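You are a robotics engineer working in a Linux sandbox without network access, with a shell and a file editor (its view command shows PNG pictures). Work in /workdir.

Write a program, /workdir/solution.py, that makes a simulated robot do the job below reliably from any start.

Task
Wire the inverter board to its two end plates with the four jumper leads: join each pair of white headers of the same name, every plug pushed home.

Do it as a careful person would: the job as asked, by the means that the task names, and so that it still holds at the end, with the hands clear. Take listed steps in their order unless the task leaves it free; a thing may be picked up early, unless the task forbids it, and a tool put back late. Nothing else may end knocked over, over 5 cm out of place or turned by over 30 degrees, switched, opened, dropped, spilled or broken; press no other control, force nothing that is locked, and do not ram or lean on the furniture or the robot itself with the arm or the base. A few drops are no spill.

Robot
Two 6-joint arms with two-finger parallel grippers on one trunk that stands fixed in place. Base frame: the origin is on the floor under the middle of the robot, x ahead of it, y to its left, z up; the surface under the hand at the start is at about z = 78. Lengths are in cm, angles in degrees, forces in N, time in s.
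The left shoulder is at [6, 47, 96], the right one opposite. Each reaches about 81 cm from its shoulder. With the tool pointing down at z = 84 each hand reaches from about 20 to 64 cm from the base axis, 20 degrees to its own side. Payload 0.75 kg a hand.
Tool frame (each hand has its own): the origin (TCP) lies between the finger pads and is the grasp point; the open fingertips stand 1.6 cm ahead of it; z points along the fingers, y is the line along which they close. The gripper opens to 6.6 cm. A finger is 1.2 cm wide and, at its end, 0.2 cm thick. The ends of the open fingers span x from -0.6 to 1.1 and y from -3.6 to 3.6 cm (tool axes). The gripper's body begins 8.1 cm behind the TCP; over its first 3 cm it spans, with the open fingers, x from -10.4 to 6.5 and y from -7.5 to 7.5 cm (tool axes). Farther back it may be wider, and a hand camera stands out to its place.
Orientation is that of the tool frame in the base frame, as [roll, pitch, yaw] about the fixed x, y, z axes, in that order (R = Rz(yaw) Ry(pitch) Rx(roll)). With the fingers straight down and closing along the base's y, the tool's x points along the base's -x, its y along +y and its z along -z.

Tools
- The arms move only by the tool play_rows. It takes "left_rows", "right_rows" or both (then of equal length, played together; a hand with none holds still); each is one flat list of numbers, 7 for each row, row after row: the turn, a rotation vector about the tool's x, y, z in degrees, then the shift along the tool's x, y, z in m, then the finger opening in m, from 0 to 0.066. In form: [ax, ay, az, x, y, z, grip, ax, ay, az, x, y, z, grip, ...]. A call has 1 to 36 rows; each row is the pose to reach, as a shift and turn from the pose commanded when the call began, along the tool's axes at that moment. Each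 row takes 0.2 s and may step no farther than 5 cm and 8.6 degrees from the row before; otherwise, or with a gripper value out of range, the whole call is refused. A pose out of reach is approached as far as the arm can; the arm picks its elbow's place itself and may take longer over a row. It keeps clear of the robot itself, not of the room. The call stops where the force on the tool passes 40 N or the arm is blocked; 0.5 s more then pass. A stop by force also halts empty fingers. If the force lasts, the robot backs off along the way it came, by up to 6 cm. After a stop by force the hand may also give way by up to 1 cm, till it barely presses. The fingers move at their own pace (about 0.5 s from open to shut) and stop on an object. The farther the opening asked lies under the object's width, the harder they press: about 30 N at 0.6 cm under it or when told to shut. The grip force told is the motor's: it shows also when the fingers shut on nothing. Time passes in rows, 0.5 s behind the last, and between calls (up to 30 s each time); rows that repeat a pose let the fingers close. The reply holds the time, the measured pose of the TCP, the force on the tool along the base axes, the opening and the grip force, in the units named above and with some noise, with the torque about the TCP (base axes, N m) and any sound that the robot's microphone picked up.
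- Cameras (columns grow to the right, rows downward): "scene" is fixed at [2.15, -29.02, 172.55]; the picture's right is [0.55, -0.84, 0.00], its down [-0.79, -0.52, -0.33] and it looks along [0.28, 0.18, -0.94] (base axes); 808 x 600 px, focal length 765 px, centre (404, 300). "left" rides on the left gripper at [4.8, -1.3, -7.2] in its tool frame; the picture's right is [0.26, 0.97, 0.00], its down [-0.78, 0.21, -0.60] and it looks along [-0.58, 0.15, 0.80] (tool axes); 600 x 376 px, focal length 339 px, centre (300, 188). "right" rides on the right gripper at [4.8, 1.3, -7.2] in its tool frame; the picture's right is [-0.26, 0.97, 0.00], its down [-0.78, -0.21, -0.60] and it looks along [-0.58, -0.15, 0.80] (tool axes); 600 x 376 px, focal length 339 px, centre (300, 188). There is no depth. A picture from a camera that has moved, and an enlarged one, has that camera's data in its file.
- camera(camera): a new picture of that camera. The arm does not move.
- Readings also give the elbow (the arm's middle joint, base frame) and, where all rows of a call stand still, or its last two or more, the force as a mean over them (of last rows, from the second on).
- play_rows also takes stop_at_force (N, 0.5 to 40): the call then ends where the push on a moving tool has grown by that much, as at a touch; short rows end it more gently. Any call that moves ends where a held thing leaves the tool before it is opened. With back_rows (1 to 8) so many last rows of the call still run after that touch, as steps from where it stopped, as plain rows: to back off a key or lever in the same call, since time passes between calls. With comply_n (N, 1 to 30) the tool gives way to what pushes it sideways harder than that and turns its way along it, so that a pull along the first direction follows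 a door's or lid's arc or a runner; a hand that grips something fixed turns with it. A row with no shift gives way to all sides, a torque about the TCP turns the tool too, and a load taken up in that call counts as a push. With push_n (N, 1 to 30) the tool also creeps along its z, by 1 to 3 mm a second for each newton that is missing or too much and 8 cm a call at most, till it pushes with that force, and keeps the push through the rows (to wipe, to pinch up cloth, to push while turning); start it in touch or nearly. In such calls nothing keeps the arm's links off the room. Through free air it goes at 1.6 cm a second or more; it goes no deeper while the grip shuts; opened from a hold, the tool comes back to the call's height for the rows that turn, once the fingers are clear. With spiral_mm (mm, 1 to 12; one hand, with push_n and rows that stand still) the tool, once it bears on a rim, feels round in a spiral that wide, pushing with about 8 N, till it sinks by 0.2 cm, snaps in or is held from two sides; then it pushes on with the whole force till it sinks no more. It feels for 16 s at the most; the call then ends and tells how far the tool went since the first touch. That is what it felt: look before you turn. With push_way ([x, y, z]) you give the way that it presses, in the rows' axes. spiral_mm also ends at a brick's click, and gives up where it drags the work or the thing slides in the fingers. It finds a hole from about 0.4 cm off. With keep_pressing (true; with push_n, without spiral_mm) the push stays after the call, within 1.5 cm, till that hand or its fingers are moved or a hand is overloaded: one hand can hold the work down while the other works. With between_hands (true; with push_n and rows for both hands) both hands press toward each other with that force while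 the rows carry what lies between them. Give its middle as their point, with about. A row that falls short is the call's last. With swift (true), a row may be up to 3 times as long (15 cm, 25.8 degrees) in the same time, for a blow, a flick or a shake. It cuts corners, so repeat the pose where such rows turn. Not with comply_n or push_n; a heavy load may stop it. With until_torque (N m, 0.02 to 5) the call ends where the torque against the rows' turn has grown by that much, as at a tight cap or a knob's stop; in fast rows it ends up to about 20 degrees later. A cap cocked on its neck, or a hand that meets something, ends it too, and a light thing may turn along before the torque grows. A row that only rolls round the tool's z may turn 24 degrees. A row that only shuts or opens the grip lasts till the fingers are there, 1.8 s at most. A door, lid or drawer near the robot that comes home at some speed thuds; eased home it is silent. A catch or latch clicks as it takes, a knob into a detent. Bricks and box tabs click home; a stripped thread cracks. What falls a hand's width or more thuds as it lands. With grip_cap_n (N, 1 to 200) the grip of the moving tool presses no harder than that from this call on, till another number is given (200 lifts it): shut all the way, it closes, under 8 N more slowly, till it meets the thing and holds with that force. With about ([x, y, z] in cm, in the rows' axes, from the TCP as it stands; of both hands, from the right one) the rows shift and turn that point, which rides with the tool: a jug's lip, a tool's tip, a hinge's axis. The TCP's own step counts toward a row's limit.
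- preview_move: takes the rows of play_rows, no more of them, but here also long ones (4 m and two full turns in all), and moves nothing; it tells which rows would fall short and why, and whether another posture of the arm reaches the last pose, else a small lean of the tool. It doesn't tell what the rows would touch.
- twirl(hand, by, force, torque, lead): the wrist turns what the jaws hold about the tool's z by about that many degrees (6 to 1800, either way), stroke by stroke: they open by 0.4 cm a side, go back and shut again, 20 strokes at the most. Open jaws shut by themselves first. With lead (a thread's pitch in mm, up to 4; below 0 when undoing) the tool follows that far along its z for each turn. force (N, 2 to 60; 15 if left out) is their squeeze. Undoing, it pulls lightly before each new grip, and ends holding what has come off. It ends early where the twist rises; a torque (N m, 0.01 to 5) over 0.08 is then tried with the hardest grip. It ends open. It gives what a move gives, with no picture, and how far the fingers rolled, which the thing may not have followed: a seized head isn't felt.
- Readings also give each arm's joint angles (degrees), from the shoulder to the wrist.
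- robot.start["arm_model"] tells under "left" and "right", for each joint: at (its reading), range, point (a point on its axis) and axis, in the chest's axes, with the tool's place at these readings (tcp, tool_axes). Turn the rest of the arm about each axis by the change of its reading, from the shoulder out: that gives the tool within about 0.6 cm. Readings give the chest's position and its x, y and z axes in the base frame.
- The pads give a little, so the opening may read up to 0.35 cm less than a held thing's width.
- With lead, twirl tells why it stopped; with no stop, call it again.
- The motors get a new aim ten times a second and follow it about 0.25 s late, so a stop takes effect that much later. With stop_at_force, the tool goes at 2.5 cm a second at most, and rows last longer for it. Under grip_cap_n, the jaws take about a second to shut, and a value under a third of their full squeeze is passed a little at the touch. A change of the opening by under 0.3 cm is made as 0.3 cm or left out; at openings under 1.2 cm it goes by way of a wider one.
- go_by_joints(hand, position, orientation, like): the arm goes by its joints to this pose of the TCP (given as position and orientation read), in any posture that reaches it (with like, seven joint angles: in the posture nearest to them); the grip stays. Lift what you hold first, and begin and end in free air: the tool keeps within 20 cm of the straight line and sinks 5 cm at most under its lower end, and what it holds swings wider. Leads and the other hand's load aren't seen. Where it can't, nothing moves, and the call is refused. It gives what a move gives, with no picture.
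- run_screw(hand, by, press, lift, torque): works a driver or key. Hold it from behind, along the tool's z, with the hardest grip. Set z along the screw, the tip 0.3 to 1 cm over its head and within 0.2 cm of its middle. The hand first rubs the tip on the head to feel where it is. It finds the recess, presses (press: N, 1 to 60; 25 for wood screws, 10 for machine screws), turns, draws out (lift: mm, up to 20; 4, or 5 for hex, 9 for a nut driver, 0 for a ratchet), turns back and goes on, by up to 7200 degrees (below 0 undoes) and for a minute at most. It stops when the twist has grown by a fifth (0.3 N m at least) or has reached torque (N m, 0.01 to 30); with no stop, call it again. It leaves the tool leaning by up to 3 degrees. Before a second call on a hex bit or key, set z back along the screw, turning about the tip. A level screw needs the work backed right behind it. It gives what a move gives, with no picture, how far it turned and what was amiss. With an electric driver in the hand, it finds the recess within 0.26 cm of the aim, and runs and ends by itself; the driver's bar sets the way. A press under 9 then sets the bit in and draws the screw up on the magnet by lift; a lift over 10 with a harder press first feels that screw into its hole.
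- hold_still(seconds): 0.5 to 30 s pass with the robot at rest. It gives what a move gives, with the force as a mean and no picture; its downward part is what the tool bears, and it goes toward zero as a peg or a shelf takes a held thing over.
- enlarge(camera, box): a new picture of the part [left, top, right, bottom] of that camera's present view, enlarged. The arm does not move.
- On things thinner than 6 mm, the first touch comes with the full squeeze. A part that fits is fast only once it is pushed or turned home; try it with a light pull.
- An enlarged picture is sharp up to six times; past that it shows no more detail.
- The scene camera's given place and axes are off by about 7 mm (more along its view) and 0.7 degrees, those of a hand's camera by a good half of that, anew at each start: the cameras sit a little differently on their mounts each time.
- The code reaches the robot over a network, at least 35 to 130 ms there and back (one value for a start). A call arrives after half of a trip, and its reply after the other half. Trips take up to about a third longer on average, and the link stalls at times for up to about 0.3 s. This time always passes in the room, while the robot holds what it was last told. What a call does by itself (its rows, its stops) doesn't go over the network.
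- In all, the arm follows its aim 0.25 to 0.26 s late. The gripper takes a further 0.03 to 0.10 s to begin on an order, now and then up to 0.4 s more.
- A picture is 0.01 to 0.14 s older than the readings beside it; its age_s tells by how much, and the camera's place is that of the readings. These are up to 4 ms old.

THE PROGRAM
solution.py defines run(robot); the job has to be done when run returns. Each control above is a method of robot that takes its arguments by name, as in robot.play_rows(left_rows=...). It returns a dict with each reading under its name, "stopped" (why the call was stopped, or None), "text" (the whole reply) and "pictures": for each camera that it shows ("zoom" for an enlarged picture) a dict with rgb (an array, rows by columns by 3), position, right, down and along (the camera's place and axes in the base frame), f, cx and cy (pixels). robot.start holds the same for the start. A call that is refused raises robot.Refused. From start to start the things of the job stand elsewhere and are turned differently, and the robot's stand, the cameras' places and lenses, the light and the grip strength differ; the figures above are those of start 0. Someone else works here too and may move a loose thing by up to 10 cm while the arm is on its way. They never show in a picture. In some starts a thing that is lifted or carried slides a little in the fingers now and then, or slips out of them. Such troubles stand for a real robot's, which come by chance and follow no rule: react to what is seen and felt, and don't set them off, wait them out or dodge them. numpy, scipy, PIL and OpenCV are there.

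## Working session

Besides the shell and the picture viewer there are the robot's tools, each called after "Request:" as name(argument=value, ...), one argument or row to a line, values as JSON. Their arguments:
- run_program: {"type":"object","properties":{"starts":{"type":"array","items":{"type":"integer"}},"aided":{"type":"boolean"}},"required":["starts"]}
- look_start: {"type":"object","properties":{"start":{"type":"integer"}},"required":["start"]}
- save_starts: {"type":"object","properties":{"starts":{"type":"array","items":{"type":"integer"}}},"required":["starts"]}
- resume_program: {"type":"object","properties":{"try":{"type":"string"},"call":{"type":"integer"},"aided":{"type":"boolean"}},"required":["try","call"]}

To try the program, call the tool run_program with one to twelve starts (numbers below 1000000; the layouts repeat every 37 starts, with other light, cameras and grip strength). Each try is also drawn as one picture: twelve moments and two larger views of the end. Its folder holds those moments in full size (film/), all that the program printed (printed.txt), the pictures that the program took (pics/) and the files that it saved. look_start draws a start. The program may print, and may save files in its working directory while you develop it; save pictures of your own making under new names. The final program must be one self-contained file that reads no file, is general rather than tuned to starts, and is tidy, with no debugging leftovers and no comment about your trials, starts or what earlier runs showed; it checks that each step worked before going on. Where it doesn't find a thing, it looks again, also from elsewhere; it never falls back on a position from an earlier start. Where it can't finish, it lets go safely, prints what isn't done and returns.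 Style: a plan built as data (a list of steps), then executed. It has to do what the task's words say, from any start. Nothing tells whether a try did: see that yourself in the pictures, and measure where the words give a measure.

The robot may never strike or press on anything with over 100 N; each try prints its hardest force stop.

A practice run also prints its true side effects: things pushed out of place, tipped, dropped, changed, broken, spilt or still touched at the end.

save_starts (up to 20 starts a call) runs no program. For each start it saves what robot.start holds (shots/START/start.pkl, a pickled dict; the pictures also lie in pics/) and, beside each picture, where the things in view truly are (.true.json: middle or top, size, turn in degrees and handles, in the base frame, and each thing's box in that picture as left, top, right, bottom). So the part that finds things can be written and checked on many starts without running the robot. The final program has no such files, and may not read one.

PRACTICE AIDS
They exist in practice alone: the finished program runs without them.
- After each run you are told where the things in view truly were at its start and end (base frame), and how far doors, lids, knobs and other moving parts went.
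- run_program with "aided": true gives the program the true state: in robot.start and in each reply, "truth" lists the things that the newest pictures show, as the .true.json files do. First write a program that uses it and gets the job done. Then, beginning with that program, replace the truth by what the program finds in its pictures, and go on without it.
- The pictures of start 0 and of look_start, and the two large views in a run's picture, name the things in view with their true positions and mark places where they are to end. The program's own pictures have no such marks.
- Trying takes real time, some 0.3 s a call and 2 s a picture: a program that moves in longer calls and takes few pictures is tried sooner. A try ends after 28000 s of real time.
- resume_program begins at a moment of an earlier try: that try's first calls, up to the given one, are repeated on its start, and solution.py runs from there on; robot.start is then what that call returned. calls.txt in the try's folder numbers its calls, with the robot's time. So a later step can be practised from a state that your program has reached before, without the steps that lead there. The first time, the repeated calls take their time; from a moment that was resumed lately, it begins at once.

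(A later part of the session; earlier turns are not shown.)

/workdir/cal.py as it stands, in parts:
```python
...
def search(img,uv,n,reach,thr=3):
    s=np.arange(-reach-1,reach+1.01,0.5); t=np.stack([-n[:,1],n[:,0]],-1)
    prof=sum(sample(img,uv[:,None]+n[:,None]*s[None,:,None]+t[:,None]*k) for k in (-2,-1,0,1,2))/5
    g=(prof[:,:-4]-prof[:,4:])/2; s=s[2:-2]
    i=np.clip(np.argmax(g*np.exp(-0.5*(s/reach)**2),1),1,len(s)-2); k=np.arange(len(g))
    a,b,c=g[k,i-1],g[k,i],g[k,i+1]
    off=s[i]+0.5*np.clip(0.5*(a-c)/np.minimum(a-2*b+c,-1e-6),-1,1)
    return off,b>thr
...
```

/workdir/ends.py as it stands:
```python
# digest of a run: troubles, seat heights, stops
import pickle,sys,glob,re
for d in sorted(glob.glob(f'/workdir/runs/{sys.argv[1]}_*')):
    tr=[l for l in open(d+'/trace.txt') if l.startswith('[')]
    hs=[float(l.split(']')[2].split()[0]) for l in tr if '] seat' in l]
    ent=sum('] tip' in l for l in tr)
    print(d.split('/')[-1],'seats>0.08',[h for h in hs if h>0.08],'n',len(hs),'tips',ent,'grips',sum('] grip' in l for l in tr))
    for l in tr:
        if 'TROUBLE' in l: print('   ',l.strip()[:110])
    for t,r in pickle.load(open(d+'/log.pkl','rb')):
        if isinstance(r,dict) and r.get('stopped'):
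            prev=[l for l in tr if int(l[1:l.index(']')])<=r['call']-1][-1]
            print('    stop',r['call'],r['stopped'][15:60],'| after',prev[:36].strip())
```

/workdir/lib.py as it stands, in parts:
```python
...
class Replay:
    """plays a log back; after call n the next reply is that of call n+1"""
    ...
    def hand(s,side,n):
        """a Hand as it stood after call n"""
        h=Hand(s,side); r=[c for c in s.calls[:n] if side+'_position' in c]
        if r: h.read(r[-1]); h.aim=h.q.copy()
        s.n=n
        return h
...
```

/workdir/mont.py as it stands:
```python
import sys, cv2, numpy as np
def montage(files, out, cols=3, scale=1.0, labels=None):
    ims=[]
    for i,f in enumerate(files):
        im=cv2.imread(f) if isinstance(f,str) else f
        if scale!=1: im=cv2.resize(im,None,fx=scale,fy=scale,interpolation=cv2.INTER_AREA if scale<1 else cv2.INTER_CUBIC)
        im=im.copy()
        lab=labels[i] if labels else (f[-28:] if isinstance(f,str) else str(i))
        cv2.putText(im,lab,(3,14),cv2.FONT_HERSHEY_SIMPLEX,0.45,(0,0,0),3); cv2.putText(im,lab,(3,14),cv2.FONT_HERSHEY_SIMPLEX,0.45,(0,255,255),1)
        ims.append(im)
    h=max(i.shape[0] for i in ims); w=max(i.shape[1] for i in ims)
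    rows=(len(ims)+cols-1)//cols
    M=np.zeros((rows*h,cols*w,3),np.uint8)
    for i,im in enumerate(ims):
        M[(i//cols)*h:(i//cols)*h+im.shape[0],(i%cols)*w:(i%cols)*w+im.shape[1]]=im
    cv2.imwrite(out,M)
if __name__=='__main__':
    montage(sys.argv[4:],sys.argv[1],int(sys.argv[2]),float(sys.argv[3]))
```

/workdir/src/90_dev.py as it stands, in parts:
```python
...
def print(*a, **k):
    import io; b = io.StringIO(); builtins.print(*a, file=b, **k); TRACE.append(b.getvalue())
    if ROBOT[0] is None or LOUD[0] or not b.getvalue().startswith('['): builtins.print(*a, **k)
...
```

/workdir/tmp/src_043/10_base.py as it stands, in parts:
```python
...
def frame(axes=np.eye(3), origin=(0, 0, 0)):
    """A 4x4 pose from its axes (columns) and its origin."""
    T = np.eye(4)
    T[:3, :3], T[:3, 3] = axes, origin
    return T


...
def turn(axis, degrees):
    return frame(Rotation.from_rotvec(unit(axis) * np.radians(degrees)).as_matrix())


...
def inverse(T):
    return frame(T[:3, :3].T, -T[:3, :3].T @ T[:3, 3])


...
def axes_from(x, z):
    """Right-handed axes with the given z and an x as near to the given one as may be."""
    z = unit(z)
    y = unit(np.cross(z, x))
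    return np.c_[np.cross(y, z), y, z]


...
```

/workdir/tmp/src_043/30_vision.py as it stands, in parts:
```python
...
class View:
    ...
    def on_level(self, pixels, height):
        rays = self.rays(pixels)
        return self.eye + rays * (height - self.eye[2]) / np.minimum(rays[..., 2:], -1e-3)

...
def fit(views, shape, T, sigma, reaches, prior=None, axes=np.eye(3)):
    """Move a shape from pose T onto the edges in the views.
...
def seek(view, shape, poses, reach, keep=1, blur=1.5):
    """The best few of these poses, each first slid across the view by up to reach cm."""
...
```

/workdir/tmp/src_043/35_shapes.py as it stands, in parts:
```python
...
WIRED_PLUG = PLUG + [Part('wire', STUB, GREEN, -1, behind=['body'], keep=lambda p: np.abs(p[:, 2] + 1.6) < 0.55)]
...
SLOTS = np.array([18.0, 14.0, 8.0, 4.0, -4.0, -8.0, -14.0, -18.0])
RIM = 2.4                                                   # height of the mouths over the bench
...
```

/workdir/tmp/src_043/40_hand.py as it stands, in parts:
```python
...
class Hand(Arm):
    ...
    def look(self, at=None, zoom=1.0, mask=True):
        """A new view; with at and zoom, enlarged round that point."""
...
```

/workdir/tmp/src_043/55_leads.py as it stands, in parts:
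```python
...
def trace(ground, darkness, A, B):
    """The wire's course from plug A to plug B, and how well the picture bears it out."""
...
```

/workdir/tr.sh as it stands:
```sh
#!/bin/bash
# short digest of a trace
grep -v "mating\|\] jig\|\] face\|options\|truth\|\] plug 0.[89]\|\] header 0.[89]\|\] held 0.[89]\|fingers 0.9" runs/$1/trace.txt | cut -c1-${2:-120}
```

```bash
cd /workdir && python3 ends.py 044 | grep -v "TROUBLE" | cut -c1-130; ./tr.sh 044_start30 120 | grep -v "\] tip\|pushed\|\] ends\|landed\|votes\|grasp\|renew\|\] plug" | awk -F'[][]' '$2>20 && $2<235' | head -40; grep "\] options" runs/044_start30/trace.txt | head -1 | cut -c1-400; python3 mont.py tmp/m.jpg 1 0.8 $(ls runs/044_start30/dbg_*leads.jpg | head -1)
```

```text
044_start28 seats>0.08 [] n 16 tips 63 grips 10
044_start29 seats>0.08 [0.11] n 18 tips 60 grips 9
044_start30 seats>0.08 [] n 16 tips 108 grips 10
    stop 116 4 (left hand): the force on the tool passed i | after [115] pulled 24 [-0.03 -0.04  0.19]
    stop 541 3 (left hand): the force on the tool passed i | after [540] pulled 28 [-0.04 -0.05  0.26]
044_start31 seats>0.08 [] n 17 tips 59 grips 11
044_start32 seats>0.08 [0.09, 0.09] n 17 tips 85 grips 11
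044_start33 seats>0.08 [] n 17 tips 74 grips 10
044_start34 seats>0.08 [] n 20 tips 60 grips 8
044_start35 seats>0.08 [] n 16 tips 52 grips 10
044_start36 seats>0.08 [] n 16 tips 63 grips 9
[30] leads 8 [(array([-13.,  12.]), 2, 0.59, 0), (array([-13.,  18.]), 2, 0.53, 1), (array([ -3., -19.]), 2, 0.49, 0)]
[40] grip 0.94 32.9
[78] seat 0.87 [ 0.01 -0.03  0.06  0.06 -0.02  0.22] 0.01 0.83 [ 61.63 138.16 133.52]
[102] TROUBLE the lead's free plug was not found before the jig
[110] grip 0.94 33.0
[111] pulled 4 [-0.01  0.03  0.  ] 0.94
[112] pulled 9 [-0.03  0.03  0.02] 0.95
[113] pulled 14 [-0.03 -0.01  0.15] 0.95
[114] pulled 19 [-0.03 -0.02  0.16] 0.94
[115] pulled 24 [-0.03 -0.04  0.19] 0.94
[120] TROUBLE the plug does not come out
[137] grip 0.95 33.3
[138] pulled 4 [-0.02  0.02  0.01] 0.95
[139] pulled 9 [-0.03  0.08  0.16] 0.94
[140] pulled 14 [0.08 0.02 0.38] 0.94
[141] pulled 19 [ 0.85 -0.7   3.76] 0.94
[193] seat 0.95 [-0.01 -0.02  0.08 -0.24 -0.03 -0.1 ] 0.01 0.83 [ 83.66 184.35 170.5 ]
[217] TROUBLE the lead's free plug was not found before the jig
[226] leads 6 [(array([ -6., -17.]), 2, 0.8, 0), (array([ -4., -20.]), 2, 0.8, 0)]
[30] options [(11.48, array([-12.88,  28.12]), False), (20.03, array([-13.65,   7.32]), False), (5.16, array([-12.63,   2.13]), False), (9.26, array([-12.96,  22.76]), False)]
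```

View /workdir/tmp/m.jpg

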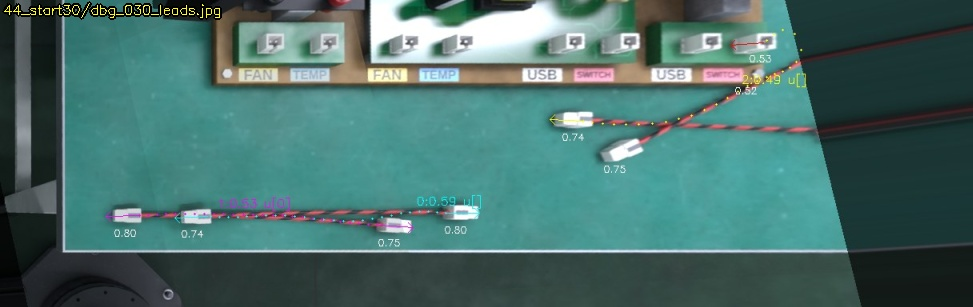

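```bash
cd /workdir && ls runs/044_start30/dbg_{08,09,10,19,20}*_jig.jpg | xargs -n1 basename | tr '\n' ' '; grep "\] ends" runs/044_start30/trace.txt | awk -F'[][]' '$2<103 || ($2>193&&$2<218)' | grep -E "0\.[6-9][0-9]?\)\]" | cut -c1-160; f=($(ls runs/044_start30/dbg_{08,09}*_jig.jpg)); g=($(ls runs/044_start30/dbg_{19,20}*_jig.jpg)); python3 mont.py tmp/m.jpg 2 1.0 ${f[0]} ${f[1]} ${g[0]} ${g[1]}
```

```text
dbg_081_jig.jpg dbg_086_jig.jpg dbg_091_jig.jpg dbg_096_jig.jpg dbg_100_jig.jpg dbg_196_jig.jpg dbg_201_jig.jpg dbg_206_jig.jpg [82] ends [(array([45.57, 14.6 , 79.93]), array([-0.15,  0.68, -0.71]), array([-0.86,  0.27,  0.43]), 0.93)] [ 0.51 22.2  -1.57]
[87] ends [(array([45.62, 14.92, 79.37]), array([-0.17,  0.69, -0.7 ]), array([-0.86,  0.24,  0.45]), 0.94)] [ 0.72 22.25 -1.7 ]
[92] ends [(array([45.35, 15.13, 80.22]), array([-0.15,  0.69, -0.71]), array([-0.87,  0.25,  0.43]), 0.91)] [ 1.05 23.48 -0.18]
[97] ends [(array([45.56, 14.14, 79.86]), array([-0.17,  0.68, -0.72]), array([-0.86,  0.26,  0.45]), 0.88)] [ 0.51 22.29 -1.61]
[101] ends [(array([45.2 , 15.82, 79.64]), array([-0.17,  0.69, -0.7 ]), array([-0.86,  0.24,  0.44]), 0.81)] [ 0.92 24.17 -0.76]
```

View /workdir/tmp/m.jpg

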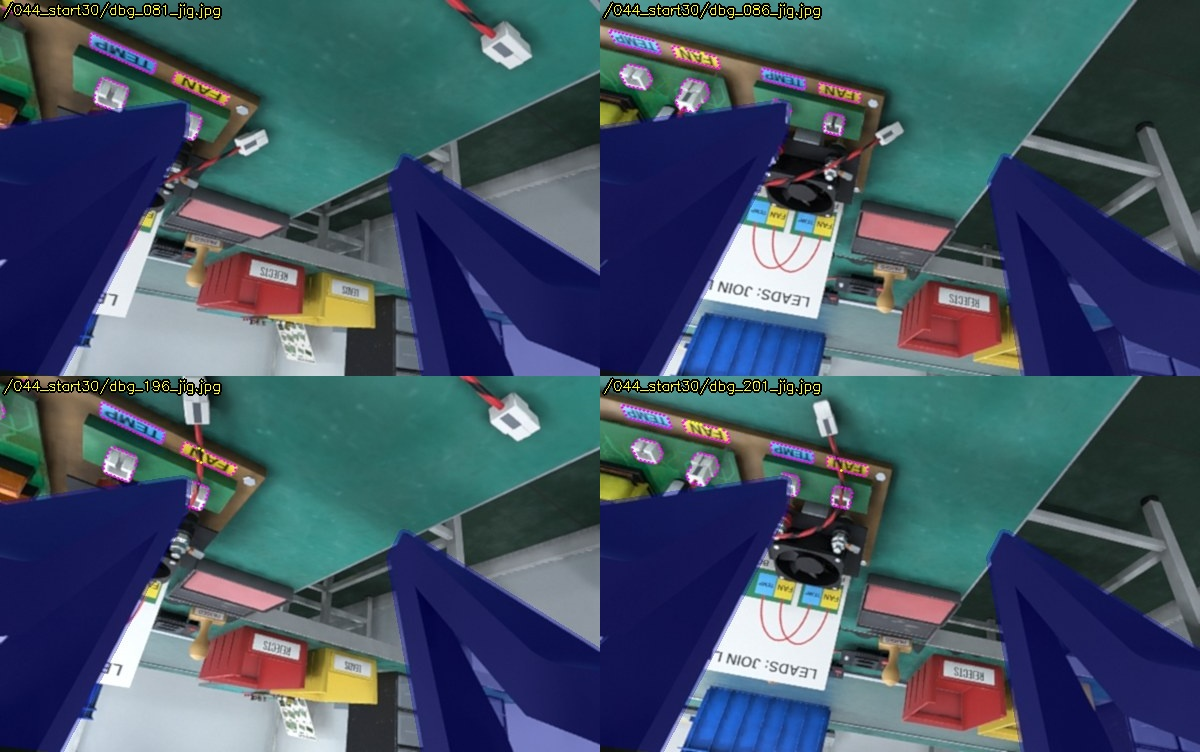

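```bash
cd /workdir && cat > t17.py <<'EOF'
# for each "free plug was not found": the best fits and the first two wide views
import sys,glob,re
from mont import montage
import cv2
ims=[]
for name in sys.argv[1:]:
    name,*sel=name.split(':')
    L=[l for l in open(f'runs/{name}/trace.txt') if l.startswith('[')]
    k=0
    for i,l in enumerate(L):
        if 'TROUBLE' in l and 'not found before' in l:
            k+=1
            if sel and str(k) not in sel: continue
            j=i-1
            while '] ends' in L[j] or '] jig' in L[j]: j-=1
            part=L[j+1:i]; calls=[int(x[1:x.index(']')]) for x in part if '] jig' in x]
            good=[x.strip()[-100:] for x in part if '] ends' in x and re.search(r'0\.[7-9]\d?\)\]',x)]
            print(name,l[:6],good[:1])
            ims+=[cv2.imread(f'runs/{name}/dbg_{c:03d}_jig.jpg') for c in calls[:2]]
montage(ims,'tmp/m.jpg',2,1.0)
EOF
python3 t17.py 042_start24 044_start30:3 044_start31; grep -n "def montage" -A8 mont.py | head -12
```

```text
042_start24 [95] T []
044_start30 [292]  []
044_start31 [95] T []
2:def montage(files, out, cols=3, scale=1.0, labels=None):
3-    ims=[]
4-    for i,f in enumerate(files):
5-        im=cv2.imread(f) if isinstance(f,str) else f
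6-        if scale!=1: im=cv2.resize(im,None,fx=scale,fy=scale,interpolation=cv2.INTER_AREA if scale<1 else cv2.INTER_CUBIC)
7-        im=im.copy()
8-        lab=labels[i] if labels else (f[-28:] if isinstance(f,str) else str(i))
9-        cv2.putText(im,lab,(3,14),cv2.FONT_HERSHEY_SIMPLEX,0.45,(0,0,0),3); cv2.putText(im,lab,(3,14),cv2.FONT_HERSHEY_SIMPLEX,0.45,(0,255,255),1)
10-        ims.append(im)
```

View /workdir/tmp/m.jpg

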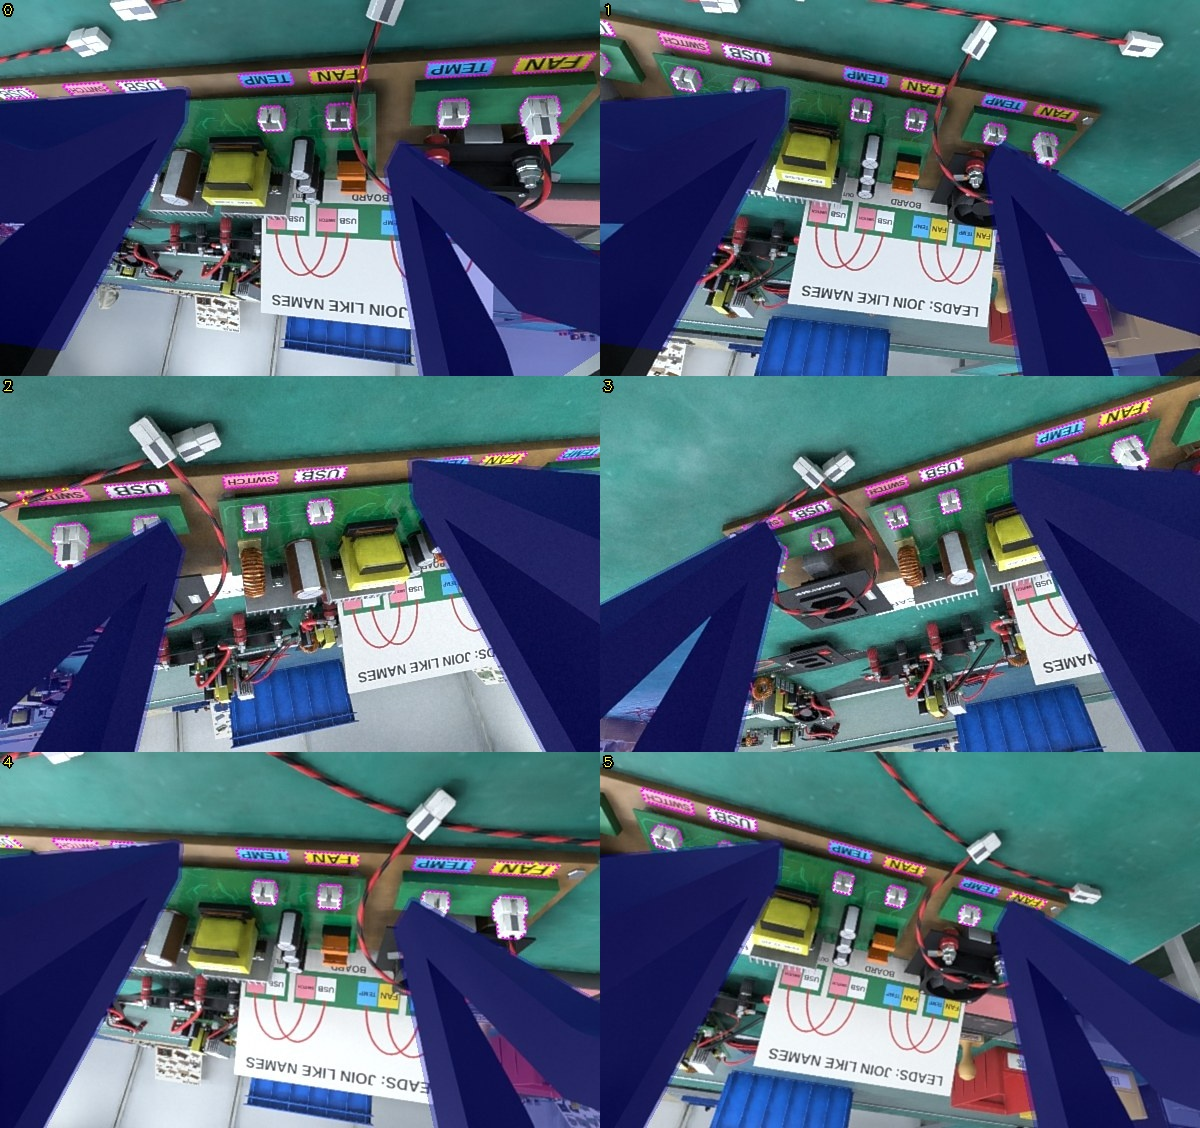

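```bash
cd /workdir && cat > t18.py <<'EOF'
# attitudes of curled free plugs from the wide views
from lib import *
import lib
lib.DBG=lambda *a:None
for name,call,side,first,toward,px in [('042_start24',None,'left',0,-1,(380,40)),('044_start30',None,'right',7,1,(208,94)),('044_start31',None,'left',0,-1,(385,97)),('044_start30',201,'left',2,1,(225,40))]:
    L=[l for l in open(f'runs/{name}/trace.txt') if l.startswith('[')]
    i=[i for i,l in enumerate(L) if 'not found before' in l][2 if side=='right' else 1 if call else 0]; j=i-1
    while '] ends' in L[j] or '] jig' in L[j]: j-=1
    js=[x for x in L[j+1:i] if '] jig' in x]; x=js[1]; c=int(x[1:x.index(']')])
    v6=np.array(x.split('[')[2].split(']')[0].split(),float); J=frame(Rotation.from_rotvec(np.radians(v6[3:])).as_matrix(),v6[:3])
    R=Replay(name); h=R.hand(side,c-1); v=h.look()
    spot=v.on_level(np.array(px,float),J[2,3]-RIM+0.6)
    u=frame(axes_from([-0.3,-0.2*toward,0.9],[-0.8,-0.45*toward,-0.35]))
    poses=[frame((u@turn(X,a)@turn(Y,b)@turn(Z,c))[:3,:3],spot) for a,b,c in itertools.product(range(-36,37,12),range(-30,31,15),range(-54,55,18))]
    F=sorted([fit([v],WIRED_PLUG,T,(0.5,8),(0.15,0.1,0.06)) for T in seek(v,WIRED_PLUG,poses,1.0,12,0.8)],key=lambda f:-f.merit)
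    for f in F[:2]:
        P=inverse(J)@f.pose; m=np.array([1,toward,1])
        print(name,round(f.score,2),(P[:3,3]-SLOTS[first]*Y)*m,'key',P[:3,0]*m,'tip',P[:3,2]*m)
EOF
python3 t18.py; grep "\] jig\|TROUBLE" runs/044_start34/trace.txt | cut -c1-70 | head -14; f=($(ls runs/044_start34/dbg_*_jig.jpg)); python3 mont.py tmp/m.jpg 1 0.6 ${f[2]}
```

```text
042_start24 0.87 [-6.43  7.49 -1.66] key [-0.47 -0.26  0.84] tip [-0.76 -0.36 -0.54]
042_start24 0.85 [-6.43  7.49 -1.65] key [-0.49 -0.28  0.82] tip [-0.74 -0.37 -0.57]
044_start30 0.78 [-5.04  5.59 -2.03] key [-0.55 -0.12  0.83] tip [-0.68 -0.51 -0.52]
044_start30 0.74 [-5.1   5.57 -2.03] key [-0.38 -0.01  0.93] tip [-0.83 -0.44 -0.34]
044_start31 0.76 [-5.48  5.4  -1.69] key [-0.68  0.21  0.71] tip [-0.67 -0.56 -0.48]
044_start31 0.74 [-5.51  5.42 -1.65] key [-0.62  0.23  0.75] tip [-0.71 -0.57 -0.41]
044_start30 0.79 [-5.24  8.27 -1.97] key [-0.18  0.25  0.95] tip [-0.92 -0.38 -0.08]
044_start30 0.74 [-5.32  8.29 -1.87] key [-0.39  0.14  0.91] tip [-0.84 -0.46 -0.29]
[13] jig 0.72 [56.02 -7.25 80.25  1.42 -0.35  3.61]
[24] jig 0.80 [53.51 -6.97 80.52  1.41  0.26  0.11]
[36] jig 0.61 [56.1  -6.78 80.19  1.45 -0.68  3.56]
[36] TROUBLE the jig was not found
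[43] jig 0.67 [55.64 -6.61 80.32  1.63 -0.94  3.61]
[43] TROUBLE the jig was not found
[49] jig 0.73 [56.42 -6.88 80.21  1.43 -0.38  3.68]
[87] jig 0.93 [54.33 -7.39 80.81 -0.35 -1.47  2.8 ] [0 1 2 3 4 5 6]
[139] jig 0.50 [55.1  -5.63 82.3   0.81 -4.88  3.28]
[139] TROUBLE the jig was not found
[146] jig 0.53 [55.33 -6.55 80.88  0.32 -1.69  2.88]
[146] TROUBLE the jig was not found
[152] jig 0.69 [56.36 -6.88 80.29  1.43 -0.35  3.62]
[152] TROUBLE the jig was not found
```

View /workdir/tmp/m.jpg

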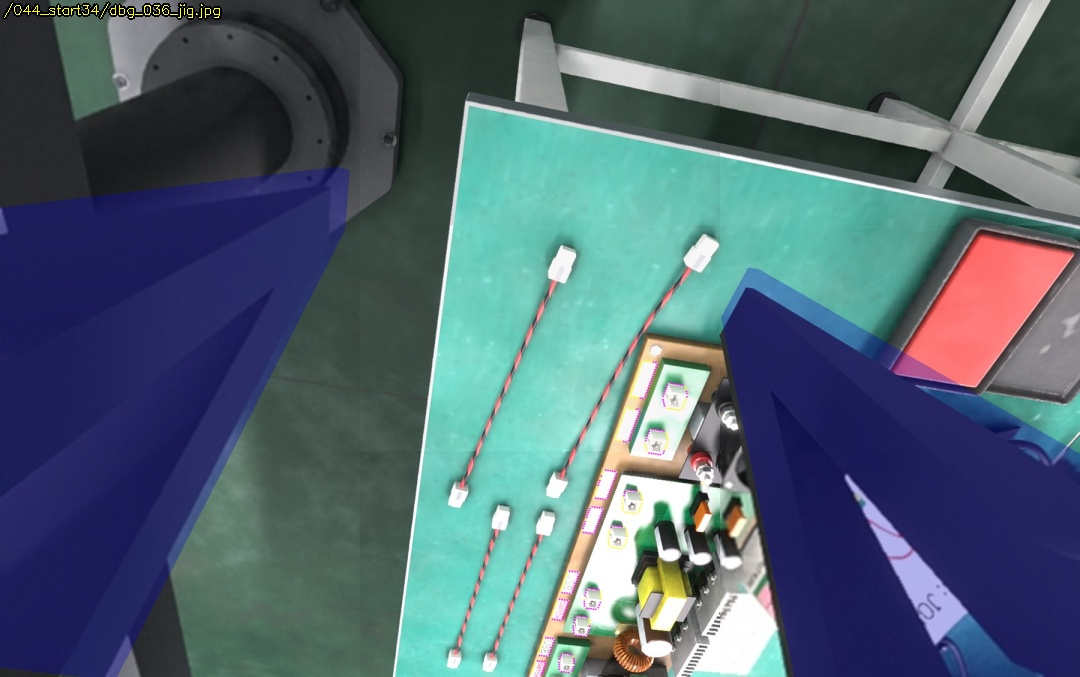

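```bash
cd /workdir && wc -l src/* && cat src/55_leads.py src/76_ends.py
```

```text
   87 src/10_base.py
  224 src/20_arm.py
  236 src/30_vision.py
   63 src/35_shapes.py
   83 src/40_hand.py
   75 src/50_jig.py
  174 src/55_leads.py
  152 src/70_station.py
  152 src/72_take.py
  278 src/74_plug.py
  153 src/76_ends.py
   98 src/80_plan.py
  101 src/90_dev.py
 1876 total


# ---------------------------------------------------------------- finding plugs and leads

class Ground:
    """A patch of the bench as a view shows it, laid flat. Places on it are in the jig's frame."""
    CELLS = 16      # to the cm

    def __init__(self, view, jig, x_range, y_range, height):
        self.view, self.jig, self.height = view, jig, height - RIM
        self.corner = np.array([x_range[0], y_range[0]])
        xs, ys = np.arange(*x_range, 1 / self.CELLS), np.arange(*y_range, 1 / self.CELLS)
        self.points = np.stack(np.broadcast_arrays(xs[:, None], ys, self.height), -1)
        self.pixels = view.pixels(place(jig, self.points))
        self.seen = view.shows(self.pixels)

    def disc(self, width):
        return cv2.getStructuringElement(cv2.MORPH_ELLIPSE, (int(width * self.CELLS) | 1,) * 2)

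    def by_mat(self):
        """Which places have the mat round them; its colour is taken from in front of the jig."""
        colour = np.log(cv2.blur(lookup(self.view.rgb, self.pixels), (5, 5)) + 15)
        front = self.seen & np.all(np.abs(self.points[..., :2] - [-9, 0]) < [5, 25], -1)
        off = colour - np.median(colour[front], 0)
        mat = self.seen & (np.ptp(off, axis=2) < 0.25) & (np.abs(off[..., 1]) < 0.6)
        return cv2.blur(mat.astype(np.float32), (4 * self.CELLS,) * 2) > 0.2

    def white_spots(self, allowed=True):
        """Places (base frame) of the white things of about a plug's width, the fattest first."""
        white = lookup(self.view.channels[WHITE], self.pixels)
        around = cv2.morphologyEx(cv2.morphologyEx(white, cv2.MORPH_CLOSE, self.disc(0.7)), cv2.MORPH_OPEN, self.disc(2.8))
        mask = (white > 1.15 * around + 22) & self.seen
        depth = cv2.GaussianBlur(cv2.distanceTransform(mask.astype(np.uint8), cv2.DIST_L2, 3), (0, 0), 2) / self.CELLS
        peaks = np.argwhere((depth == cv2.dilate(depth, self.disc(1.2))) & (depth > 0.22) & allowed)
        spots = []
        for cell in sorted(map(tuple, peaks), key=lambda cell: -depth[cell]):
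            if all(np.linalg.norm(self.points[cell] - spot) > 0.6 for spot in spots):
                spots.append(self.points[cell])
        return [place(self.jig, spot) for spot in spots]

    def wire_map(self):
        """From 0 to 1: how much darker than the mat beside it each place is."""
        green = lookup(self.view.channels[GREEN], self.pixels)
        mat = cv2.morphologyEx(np.minimum(green, 1.2 * np.median(green[self.seen])), cv2.MORPH_CLOSE, self.disc(0.9))
        return np.where(self.seen, np.clip(2 - 2 * green / (mat + 1), 0, 1), 0.3).astype(np.float32)

    def sample(self, image, points):
        return lookup(image, (points[..., :2] - self.corner)[..., ::-1] * self.CELLS + 0.5)


def resting(axes, view, spot, level):
    """The plug with these axes that the view shows at spot and whose lowest corner is on that level."""
    height = level - (np.vstack([PLUG_BODY, PLUG_NOSE]) @ axes[2]).min()
    return frame(axes, view.on_level(view.pixels(spot), height))


def flat_attitudes():
    return [axes_from(Z, place(turn(Z, yaw), X)) for yaw in range(0, 360, 12)]


def standing_attitudes(view, spot, toward):
    """Ways, with the stripe in view, in which a plug may stand at the end of a wire that arches toward +y or -y."""
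    usual = frame(axes_from([-0.92, -0.15 * toward, 0.35], [-0.35, 0.58 * toward, -0.72]))
    poses = [usual @ turn(X, a) @ turn(Y, b) @ turn(Z, c)
             for a, b, c in itertools.product(range(-36, 37, 12), range(-30, 31, 15), range(-36, 37, 18))]
    return [T[:3, :3] for T in poses if T[:3, 0] @ unit(view.eye - spot) > 0.4]


def find_plug(view, poses, reach, sigma=(1.5, (5, 5, 12))):
    """The best fit of a plug near any of these poses, whichever way it is rolled."""
    reaches = (0.15, 0.1, 0.06, 0.03)
    fits = [fit([view], WIRED_PLUG, T, sigma, reaches) for T in seek(view, WIRED_PLUG, poses, reach, 3)]
    best = max(fits, key=lambda f: f.merit)
    if best.score > 0.3:
        others = [best.pose @ turn(X, flip) @ turn(Z, roll) for flip in (0, 180) for roll in (0, 90, 180, 270)]
        best = max([best] + [fit([view], WIRED_PLUG, T, sigma, reaches) for T in others], key=lambda f: f.merit)
    return best


def find_standing(view, spot, toward, level):
    """The best fit of a plug that stands near spot, on that level or a little over it."""
    poses = [resting(axes, view, spot, level + height) for axes in standing_attitudes(view, spot, toward) for height in (0, 0.7)]
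    fits = [fit([view], WIRED_PLUG, T, (1.0, 8), (0.15, 0.1, 0.06, 0.03)) for T in seek(view, WIRED_PLUG, poses, 0.5, 8)]
    best = max(fits, key=lambda f: f.merit * (f.support('stripe') > 0.6), default=None)
    return best and fit([view], WIRED_PLUG, best.pose, (1.0, 8), (0.1, 0.06, 0.03, 0.02))


def find_plugs(ground, allowed, attitudes, limit=24):
    """The fits of all plugs on a patch of ground. attitudes(spot) gives the ways one might lie there."""
    view, found = ground.view, []
    for spot in ground.white_spots(allowed)[:limit]:
        pixel = view.pixels(spot)[None]
        hulls = [cv2.convexHull(view.pixels(place(f.pose, np.vstack([PLUG_BODY, PLUG_NOSE]))).astype(np.float32))
                 for f in found]
        if any(cv2.pointPolygonTest(hull, tuple(map(float, pixel[0])), False) > 0 for hull in hulls):
            continue
        level = spot[2] - ground.height - RIM
        best = find_plug(view, [resting(axes, view, spot, level) for axes in attitudes(spot)], 0.8)
        if best.score > 0.5 and all(gap(best.pose, f.pose)[0] > 0.8 for f in found):
            found.append(best)
    return found


class Lead:
    """A loose lead: its plugs' poses and the course of its wire, in the jig's frame."""

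    def __init__(self, plugs, wire):
        self.plugs, self.wire = plugs, wire
        bodies = [place(T, np.outer(np.linspace(-1, 1, 9), Z))[:, :2] for T in plugs]
        self.course = np.vstack([wire, *bodies])
        self.under = []         # the leads that lie on this one


def trace(ground, darkness, A, B):
    """The wire's course from plug A to plug B, and how well the picture bears it out."""
    share = np.linspace(0, 1, 77)[:, None]
    a, b = place(A, -Z), place(B, -Z)
    handles = a, a - A[:3, 2] * WIRE / 3.3, b - B[:3, 2] * WIRE / 3.3, b
    curve = sum(weight * share ** k * (1 - share) ** (3 - k) * point
                for k, (weight, point) in enumerate(zip((1, 3, 3, 1), handles)))[:, :2]
    steps = np.gradient(curve, axis=0)
    length = np.linalg.norm(steps, axis=1).sum()
    if abs(length - WIRE) > 2.5:
        return curve, 0.0
    across = unit(steps)[:, ::-1] * [1, -1]
    bends = np.sin(np.pi * share * np.arange(1, 5)).T[:, :, None] * across
    for blur, step in ((0.5, 0.25), (0.2, 0.08), (0.08, 0.03)):
        image = cv2.GaussianBlur(darkness, (0, 0), blur * ground.CELLS)
        for order in (0, 1, 0, 1, 2, 3) * 2:
            amounts = np.arange(-5, 6) * step / (order + 1)
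            tries = curve + amounts[:, None, None] * bends[order]
            curve = tries[np.argmax(ground.sample(image, tries).mean(1) - 0.003 * np.abs(amounts) * (order + 1))]
    return curve, ground.sample(image, curve[None]).mean() - 0.04 * abs(length - WIRE)


def wire_on(view, plug):
    """Whether a wire runs over the top of a plug that lies flat."""
    axes = axes_from(Z, plug[:3, 2])
    along, across = np.meshgrid(np.linspace(-0.9, 0.9, 25), np.linspace(-0.38, 0.38, 11))
    top = np.dstack([np.full_like(along, 0.4), across, along])
    green = lookup(view.channels[GREEN], view.pixels(place(frame(axes, plug[:3, 3]), top)))
    return np.mean(green < 0.42 * np.percentile(green, 80)) > 0.05


def find_leads(view, jig):
    """The loose leads that lie flat round the jig."""
    ground = Ground(view, jig, (-24, 10), (-44, 44), 0.3)
    off_jig = (ground.points[..., 0] < -3.0) | (np.abs(ground.points[..., 1]) > 21)
    fits = find_plugs(ground, off_jig & ground.by_mat(), lambda spot: flat_attitudes())
    plugs = []
    for found in fits:
        T, eye = inverse(jig) @ found.pose, place(inverse(jig), view.eye)
        ray = T[:3, 3] - eye
        plugs.append(frame(T[:3, :3], eye + ray * (0.44 - RIM - eye[2]) / ray[2]))
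    darkness = ground.wire_map()
    joins = [(*trace(ground, darkness, plugs[i], plugs[j]), i, j) for i, j in itertools.combinations(range(len(plugs)), 2)]
    leads, used = [], set()
    for wire, merit, i, j in sorted(joins, key=lambda entry: -entry[1]):
        if merit > 0.35 and not used & {i, j}:
            leads.append(Lead([plugs[i], plugs[j]], wire))
            leads[-1].merit = merit; leads[-1].fits = fits[i], fits[j]
            used |= {i, j}
    for i in set(range(len(plugs))) - used:
        if fits[i].score > 0.7 and fits[i].support('wire') > 0.6:
            leads.append(Lead([plugs[i]], place(plugs[i], np.outer(np.linspace(-1, -1 - WIRE, 77), Z))[:, :2]))
            leads[-1].merit = 0; leads[-1].fits = fits[i],
    for lead, other in itertools.permutations(leads, 2):
        for T in lead.plugs:
            local = place(inverse(T), np.c_[other.wire, np.full(len(other.wire), T[2, 3])])
            if np.any((np.abs(local[:, 2]) < 0.9) & (np.linalg.norm(local[:, :2], axis=1) < 0.5)):
                lower, upper = (lead, other) if wire_on(view, jig @ T) else (other, lead)
                lower.under.append(upper)
    DBG('leads', view, jig, leads, fits)
    return leads

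    # ---- the two ends of a lead

    def see_leads(self, *standpoint):
        """The loose leads, in the jig's frame."""
        self.stand_by(*standpoint)
        area = place(self.jig, list(itertools.product(range(-16, 3, 2), range(-38, 39, 2), [-RIM])))
        view = self.hand.scan(area, 3)
        found = fit_jig(view, self.jig, self.slots, 3.0, self.plugged)
        DBG('jig', view, jig_shape(0, self.plugged), found, found.pose)
        jig = found.pose if len(found.slots) >= 5 and found.score > 0.7 else self.search_jig(view)
        if jig is None:
            raise Trouble('the jig was not found')
        return find_leads(view, jig)

    def grasp_cost(self, plug, opening, slot=None):
        """The cost of taking a plug (jig's frame), were it a little farther off than it was seen."""
        plug = self.jig @ plug
        return self.plan_grasp(shift(1.2 * unit(plug[:3, 3] - self.hand.chain.points[0]) * [1, 1, 0]) @ plug, opening, slot)[0]

    def better_place(self, plug, others, slot):
        """The best place to drag a lead to by this plug, for taking it from there: cost and pose."""
        options = [(np.inf, None)]
        for veer, far in itertools.product((-24, -12, 0, 12, 24), (2, 6, 10, 14, 18)):
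            T = turn_about(place(plug, -WIRE * Z), Z, veer) @ plug @ shift(far * Z)
            if -13.5 < T[0, 3] < -4.5 and abs(T[1, 3]) < 30:
                crowded = max(0, 2.4 - np.linalg.norm(others - T[:2, 3], axis=1).min())
                options.append((self.grasp_cost(T, 2.2, slot) + 0.04 * far + abs(veer) / 40 + 3 * crowded, T))
        return min(options, key=lambda option: option[0])

    def choose_plug(self, leads, pair, count):
        """The best plug to begin with, if it can be of the count leads that lie farthest to this side.

        Gives its lead, its pose, the opening that fits round it, its slot, and where it has to be dragged first,
        if at all. A lead's outer plug goes to the end plate, its inner one to the board.
        """
        sign, options = self.hand.sign, []
        for rank, lead in enumerate(sorted(leads, key=lambda lead: -sign * lead.wire[:, 1].mean())):
            others = np.vstack([other.course for other in leads if other is not lead] + [[[99, 99]]])
            apart = np.linalg.norm(lead.course[:, None] - others, axis=2).min(1)
            for plug in lead.plugs:
                inner = int(plug[1, 2] * sign < 0)
                free = np.linalg.norm(others - place(plug, -0.6 * Z)[:2], axis=1).min()
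                opening = float(np.clip(2 * free - 1.0, 1.6, 2.2))
                crossing = np.linalg.norm(lead.course[apart < 0.35] - plug[:2, 3], axis=1).min(initial=30)
                cost = (10 * bool(lead.under) + 4 * max(0, 1.7 - free) + 8 / (crossing + 3) + 4 * inner
                        - 0.03 * plug[0, 3] + 30 * (plug[2, 0] < 0.7) + 25 * (rank >= count))
                direct = self.grasp_cost(plug, opening, pair[inner])
                options.append((cost + direct, lead, plug, opening, pair[inner], None))
                if direct > 1.5 and rank < count:
                    there, T = self.better_place(plug, others, pair[inner])
                    cost += 0.7 + there + self.grasp_cost(plug, opening)
                    options.append((cost, lead, plug, opening, pair[inner], T))
        DBG('options', [(round(float(o[0]), 2), o[2][:2, 3], o[5] is not None) for o in options if o[0] < 25])
        cost, *choice = min(options, key=lambda option: option[0], default=[np.inf])
        if cost == np.inf:
            raise Trouble('no loose lead was found within reach')
        return choice

    def drag(self, plug, T):
        """Draw the lead that is held by this plug along the bench, till the plug is at T; both in the jig's frame."""
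        hand = self.hand
        tool = self.jig @ T @ inverse(self.jig @ plug) @ hand.pose
        self.carry(shift(1.5 * Z) @ hand.pose)
        self.carry(shift(1.5 * Z) @ tool, pace=1.5)
        self.carry(shift(0.4 * Z) @ tool)
        self.let_go()

    def stand_lead(self, slot, other, height):
        """Hold the lead up before its header, leaning toward the other one, and lower it till its far plug stands."""
        hand, header, toward = self.hand, self.header(slot), np.sign(SLOTS[other] - SLOTS[slot])

        def over(height, lean):
            return header @ shift([-7, 0, height]) @ turn(X, -lean * toward) @ SEATED @ inverse(self.held)

        lean = next((lean for lean in (25, 18, 12) if hand.reach(over(13, lean)) > 3), 6)
        height = next((h for h in range(height, 13, -2) if hand.reach(over(h, lean)) > 3), 13)
        tip = place(hand.pose, hand.TIP)
        out = np.array([min(tip[0], header[0, 3] - 9), tip[1], tip[2] + 1])
        self.carry(over(height, lean), [out, [out[0], out[1], header[2, 3] + height]], pace=2.0)
        if height > 13:
            hand.wait(1.0)
            self.carry(over(13, lean))
        hand.renew_aim()
        hand.wait(1.0)
        self.carry(over(6, 0.6 * lean))
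        DBG('truth')

    def first_end(self, pair, count, standpoint, patient):
        """Take a loose lead, stand its far plug in front of the jig and put its near plug into a header of the pair."""
        for _ in range(4):
            leads = self.see_leads(*standpoint)
            lead, plug, opening, slot, better = self.choose_plug(leads, pair, count)
            if lead.under and patient:
                raise Covered('a lead of the other side lies on top')
            neighbours = [inverse(plug) @ T for each in leads for T in each.plugs if 0.5 < gap(T, plug)[0] < 8]
            self.take(self.jig @ plug, opening, slot if better is None else None, WIRED_PLUG, neighbours)
            if better is None:
                break
            self.drag(plug, better)
        else:
            raise Trouble('the lead does not come within reach')
        self.see_held()
        self.carry(shift(2 * Z) @ self.hand.pose)
        self.stand_lead(slot, sum(pair) - slot, 13)
        self.plug_in(slot)

    def stand_again(self, slot, other):
        """Draw a lead's first plug, so that its far plug can be stood anew, and put it in again."""
        self.pull_out(slot)
        self.carry(shift(12 * Z) @ self.hand.pose, pace=1.5)
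        self.stand_lead(slot, other, 21)
        self.plug_in(slot)

    def find_free_end(self, slot, first):
        """The pose of the plug at the other end of the wire that rises from header first toward this slot."""
        hand, toward = self.hand, np.sign(SLOTS[slot] - SLOTS[first])
        expected = np.array([-3.8, SLOTS[first] + 13.3 * toward, 1 - RIM])
        for veer, slant, distance in ((20, 50, 19), (0, 40, 24), (45, 45, 24), (-15, 58, 24), (60, 30, 28)):
            vantage = hand.vantage(place(self.jig, expected), place(turn(Z, veer * toward), X), slant, distance)
            if hand.reach(vantage) < 3:
                continue
            self.travel(vantage, OPEN)
            view = hand.look()
            seen = fit_jig(view, self.jig, side_slots(SLOTS[first]), 3.0, self.plugged)
            DBG('jig', view, jig_shape(0, self.plugged), seen, seen.pose, seen.slots)
            jig = seen.pose if len(seen.slots) >= 3 and seen.score > 0.6 else self.jig
            for full in self.plugged:
                view.hide(place(jig @ shift(SLOTS[full] * Y) @ SEATED, np.vstack([PLUG_BODY, PLUG_NOSE])))
            middle, spots = place(jig, expected), []
            for T in seek(view, WIRED_PLUG, [frame(axes, middle) for axes in standing_attitudes(view, middle, toward)], 6, 150, 0.8):
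                if len(spots) < 3 and all(np.linalg.norm(T[:3, 3] - spot) > 1.2 for spot in spots):
                    spots.append(T[:3, 3])
            for spot in spots:
                near = hand.look(spot, 3.5)
                found = find_standing(near, spot, toward, middle[2] - 1)
                if found is None:
                    continue
                plug = inverse(jig) @ found.pose
                DBG('ends', near, [found], plug[:3, 3])
                if found.score > 0.68 and found.support('stripe') > 0.6 and plug[2, 2] < -0.2 and plug[0, 3] < -0.8:
                    return self.jig @ plug
        raise Astray("the lead's free plug was not found before the jig")

    def second_end(self, slot, first):
        """Put the free plug of the lead that is in header first into this one."""
        plug = self.find_free_end(slot, first)
        if self.plan_grasp(plug, 2.1, slot)[0] == np.inf:
            raise Astray("the lead's free plug is out of reach")
        self.jig = shift(offset(plug, self.take(plug, 2.1, slot))[:3]) @ self.jig
        self.see_held()
        self.carry(shift(3 * Z) @ self.hand.pose)
        self.plug_in(slot)
```

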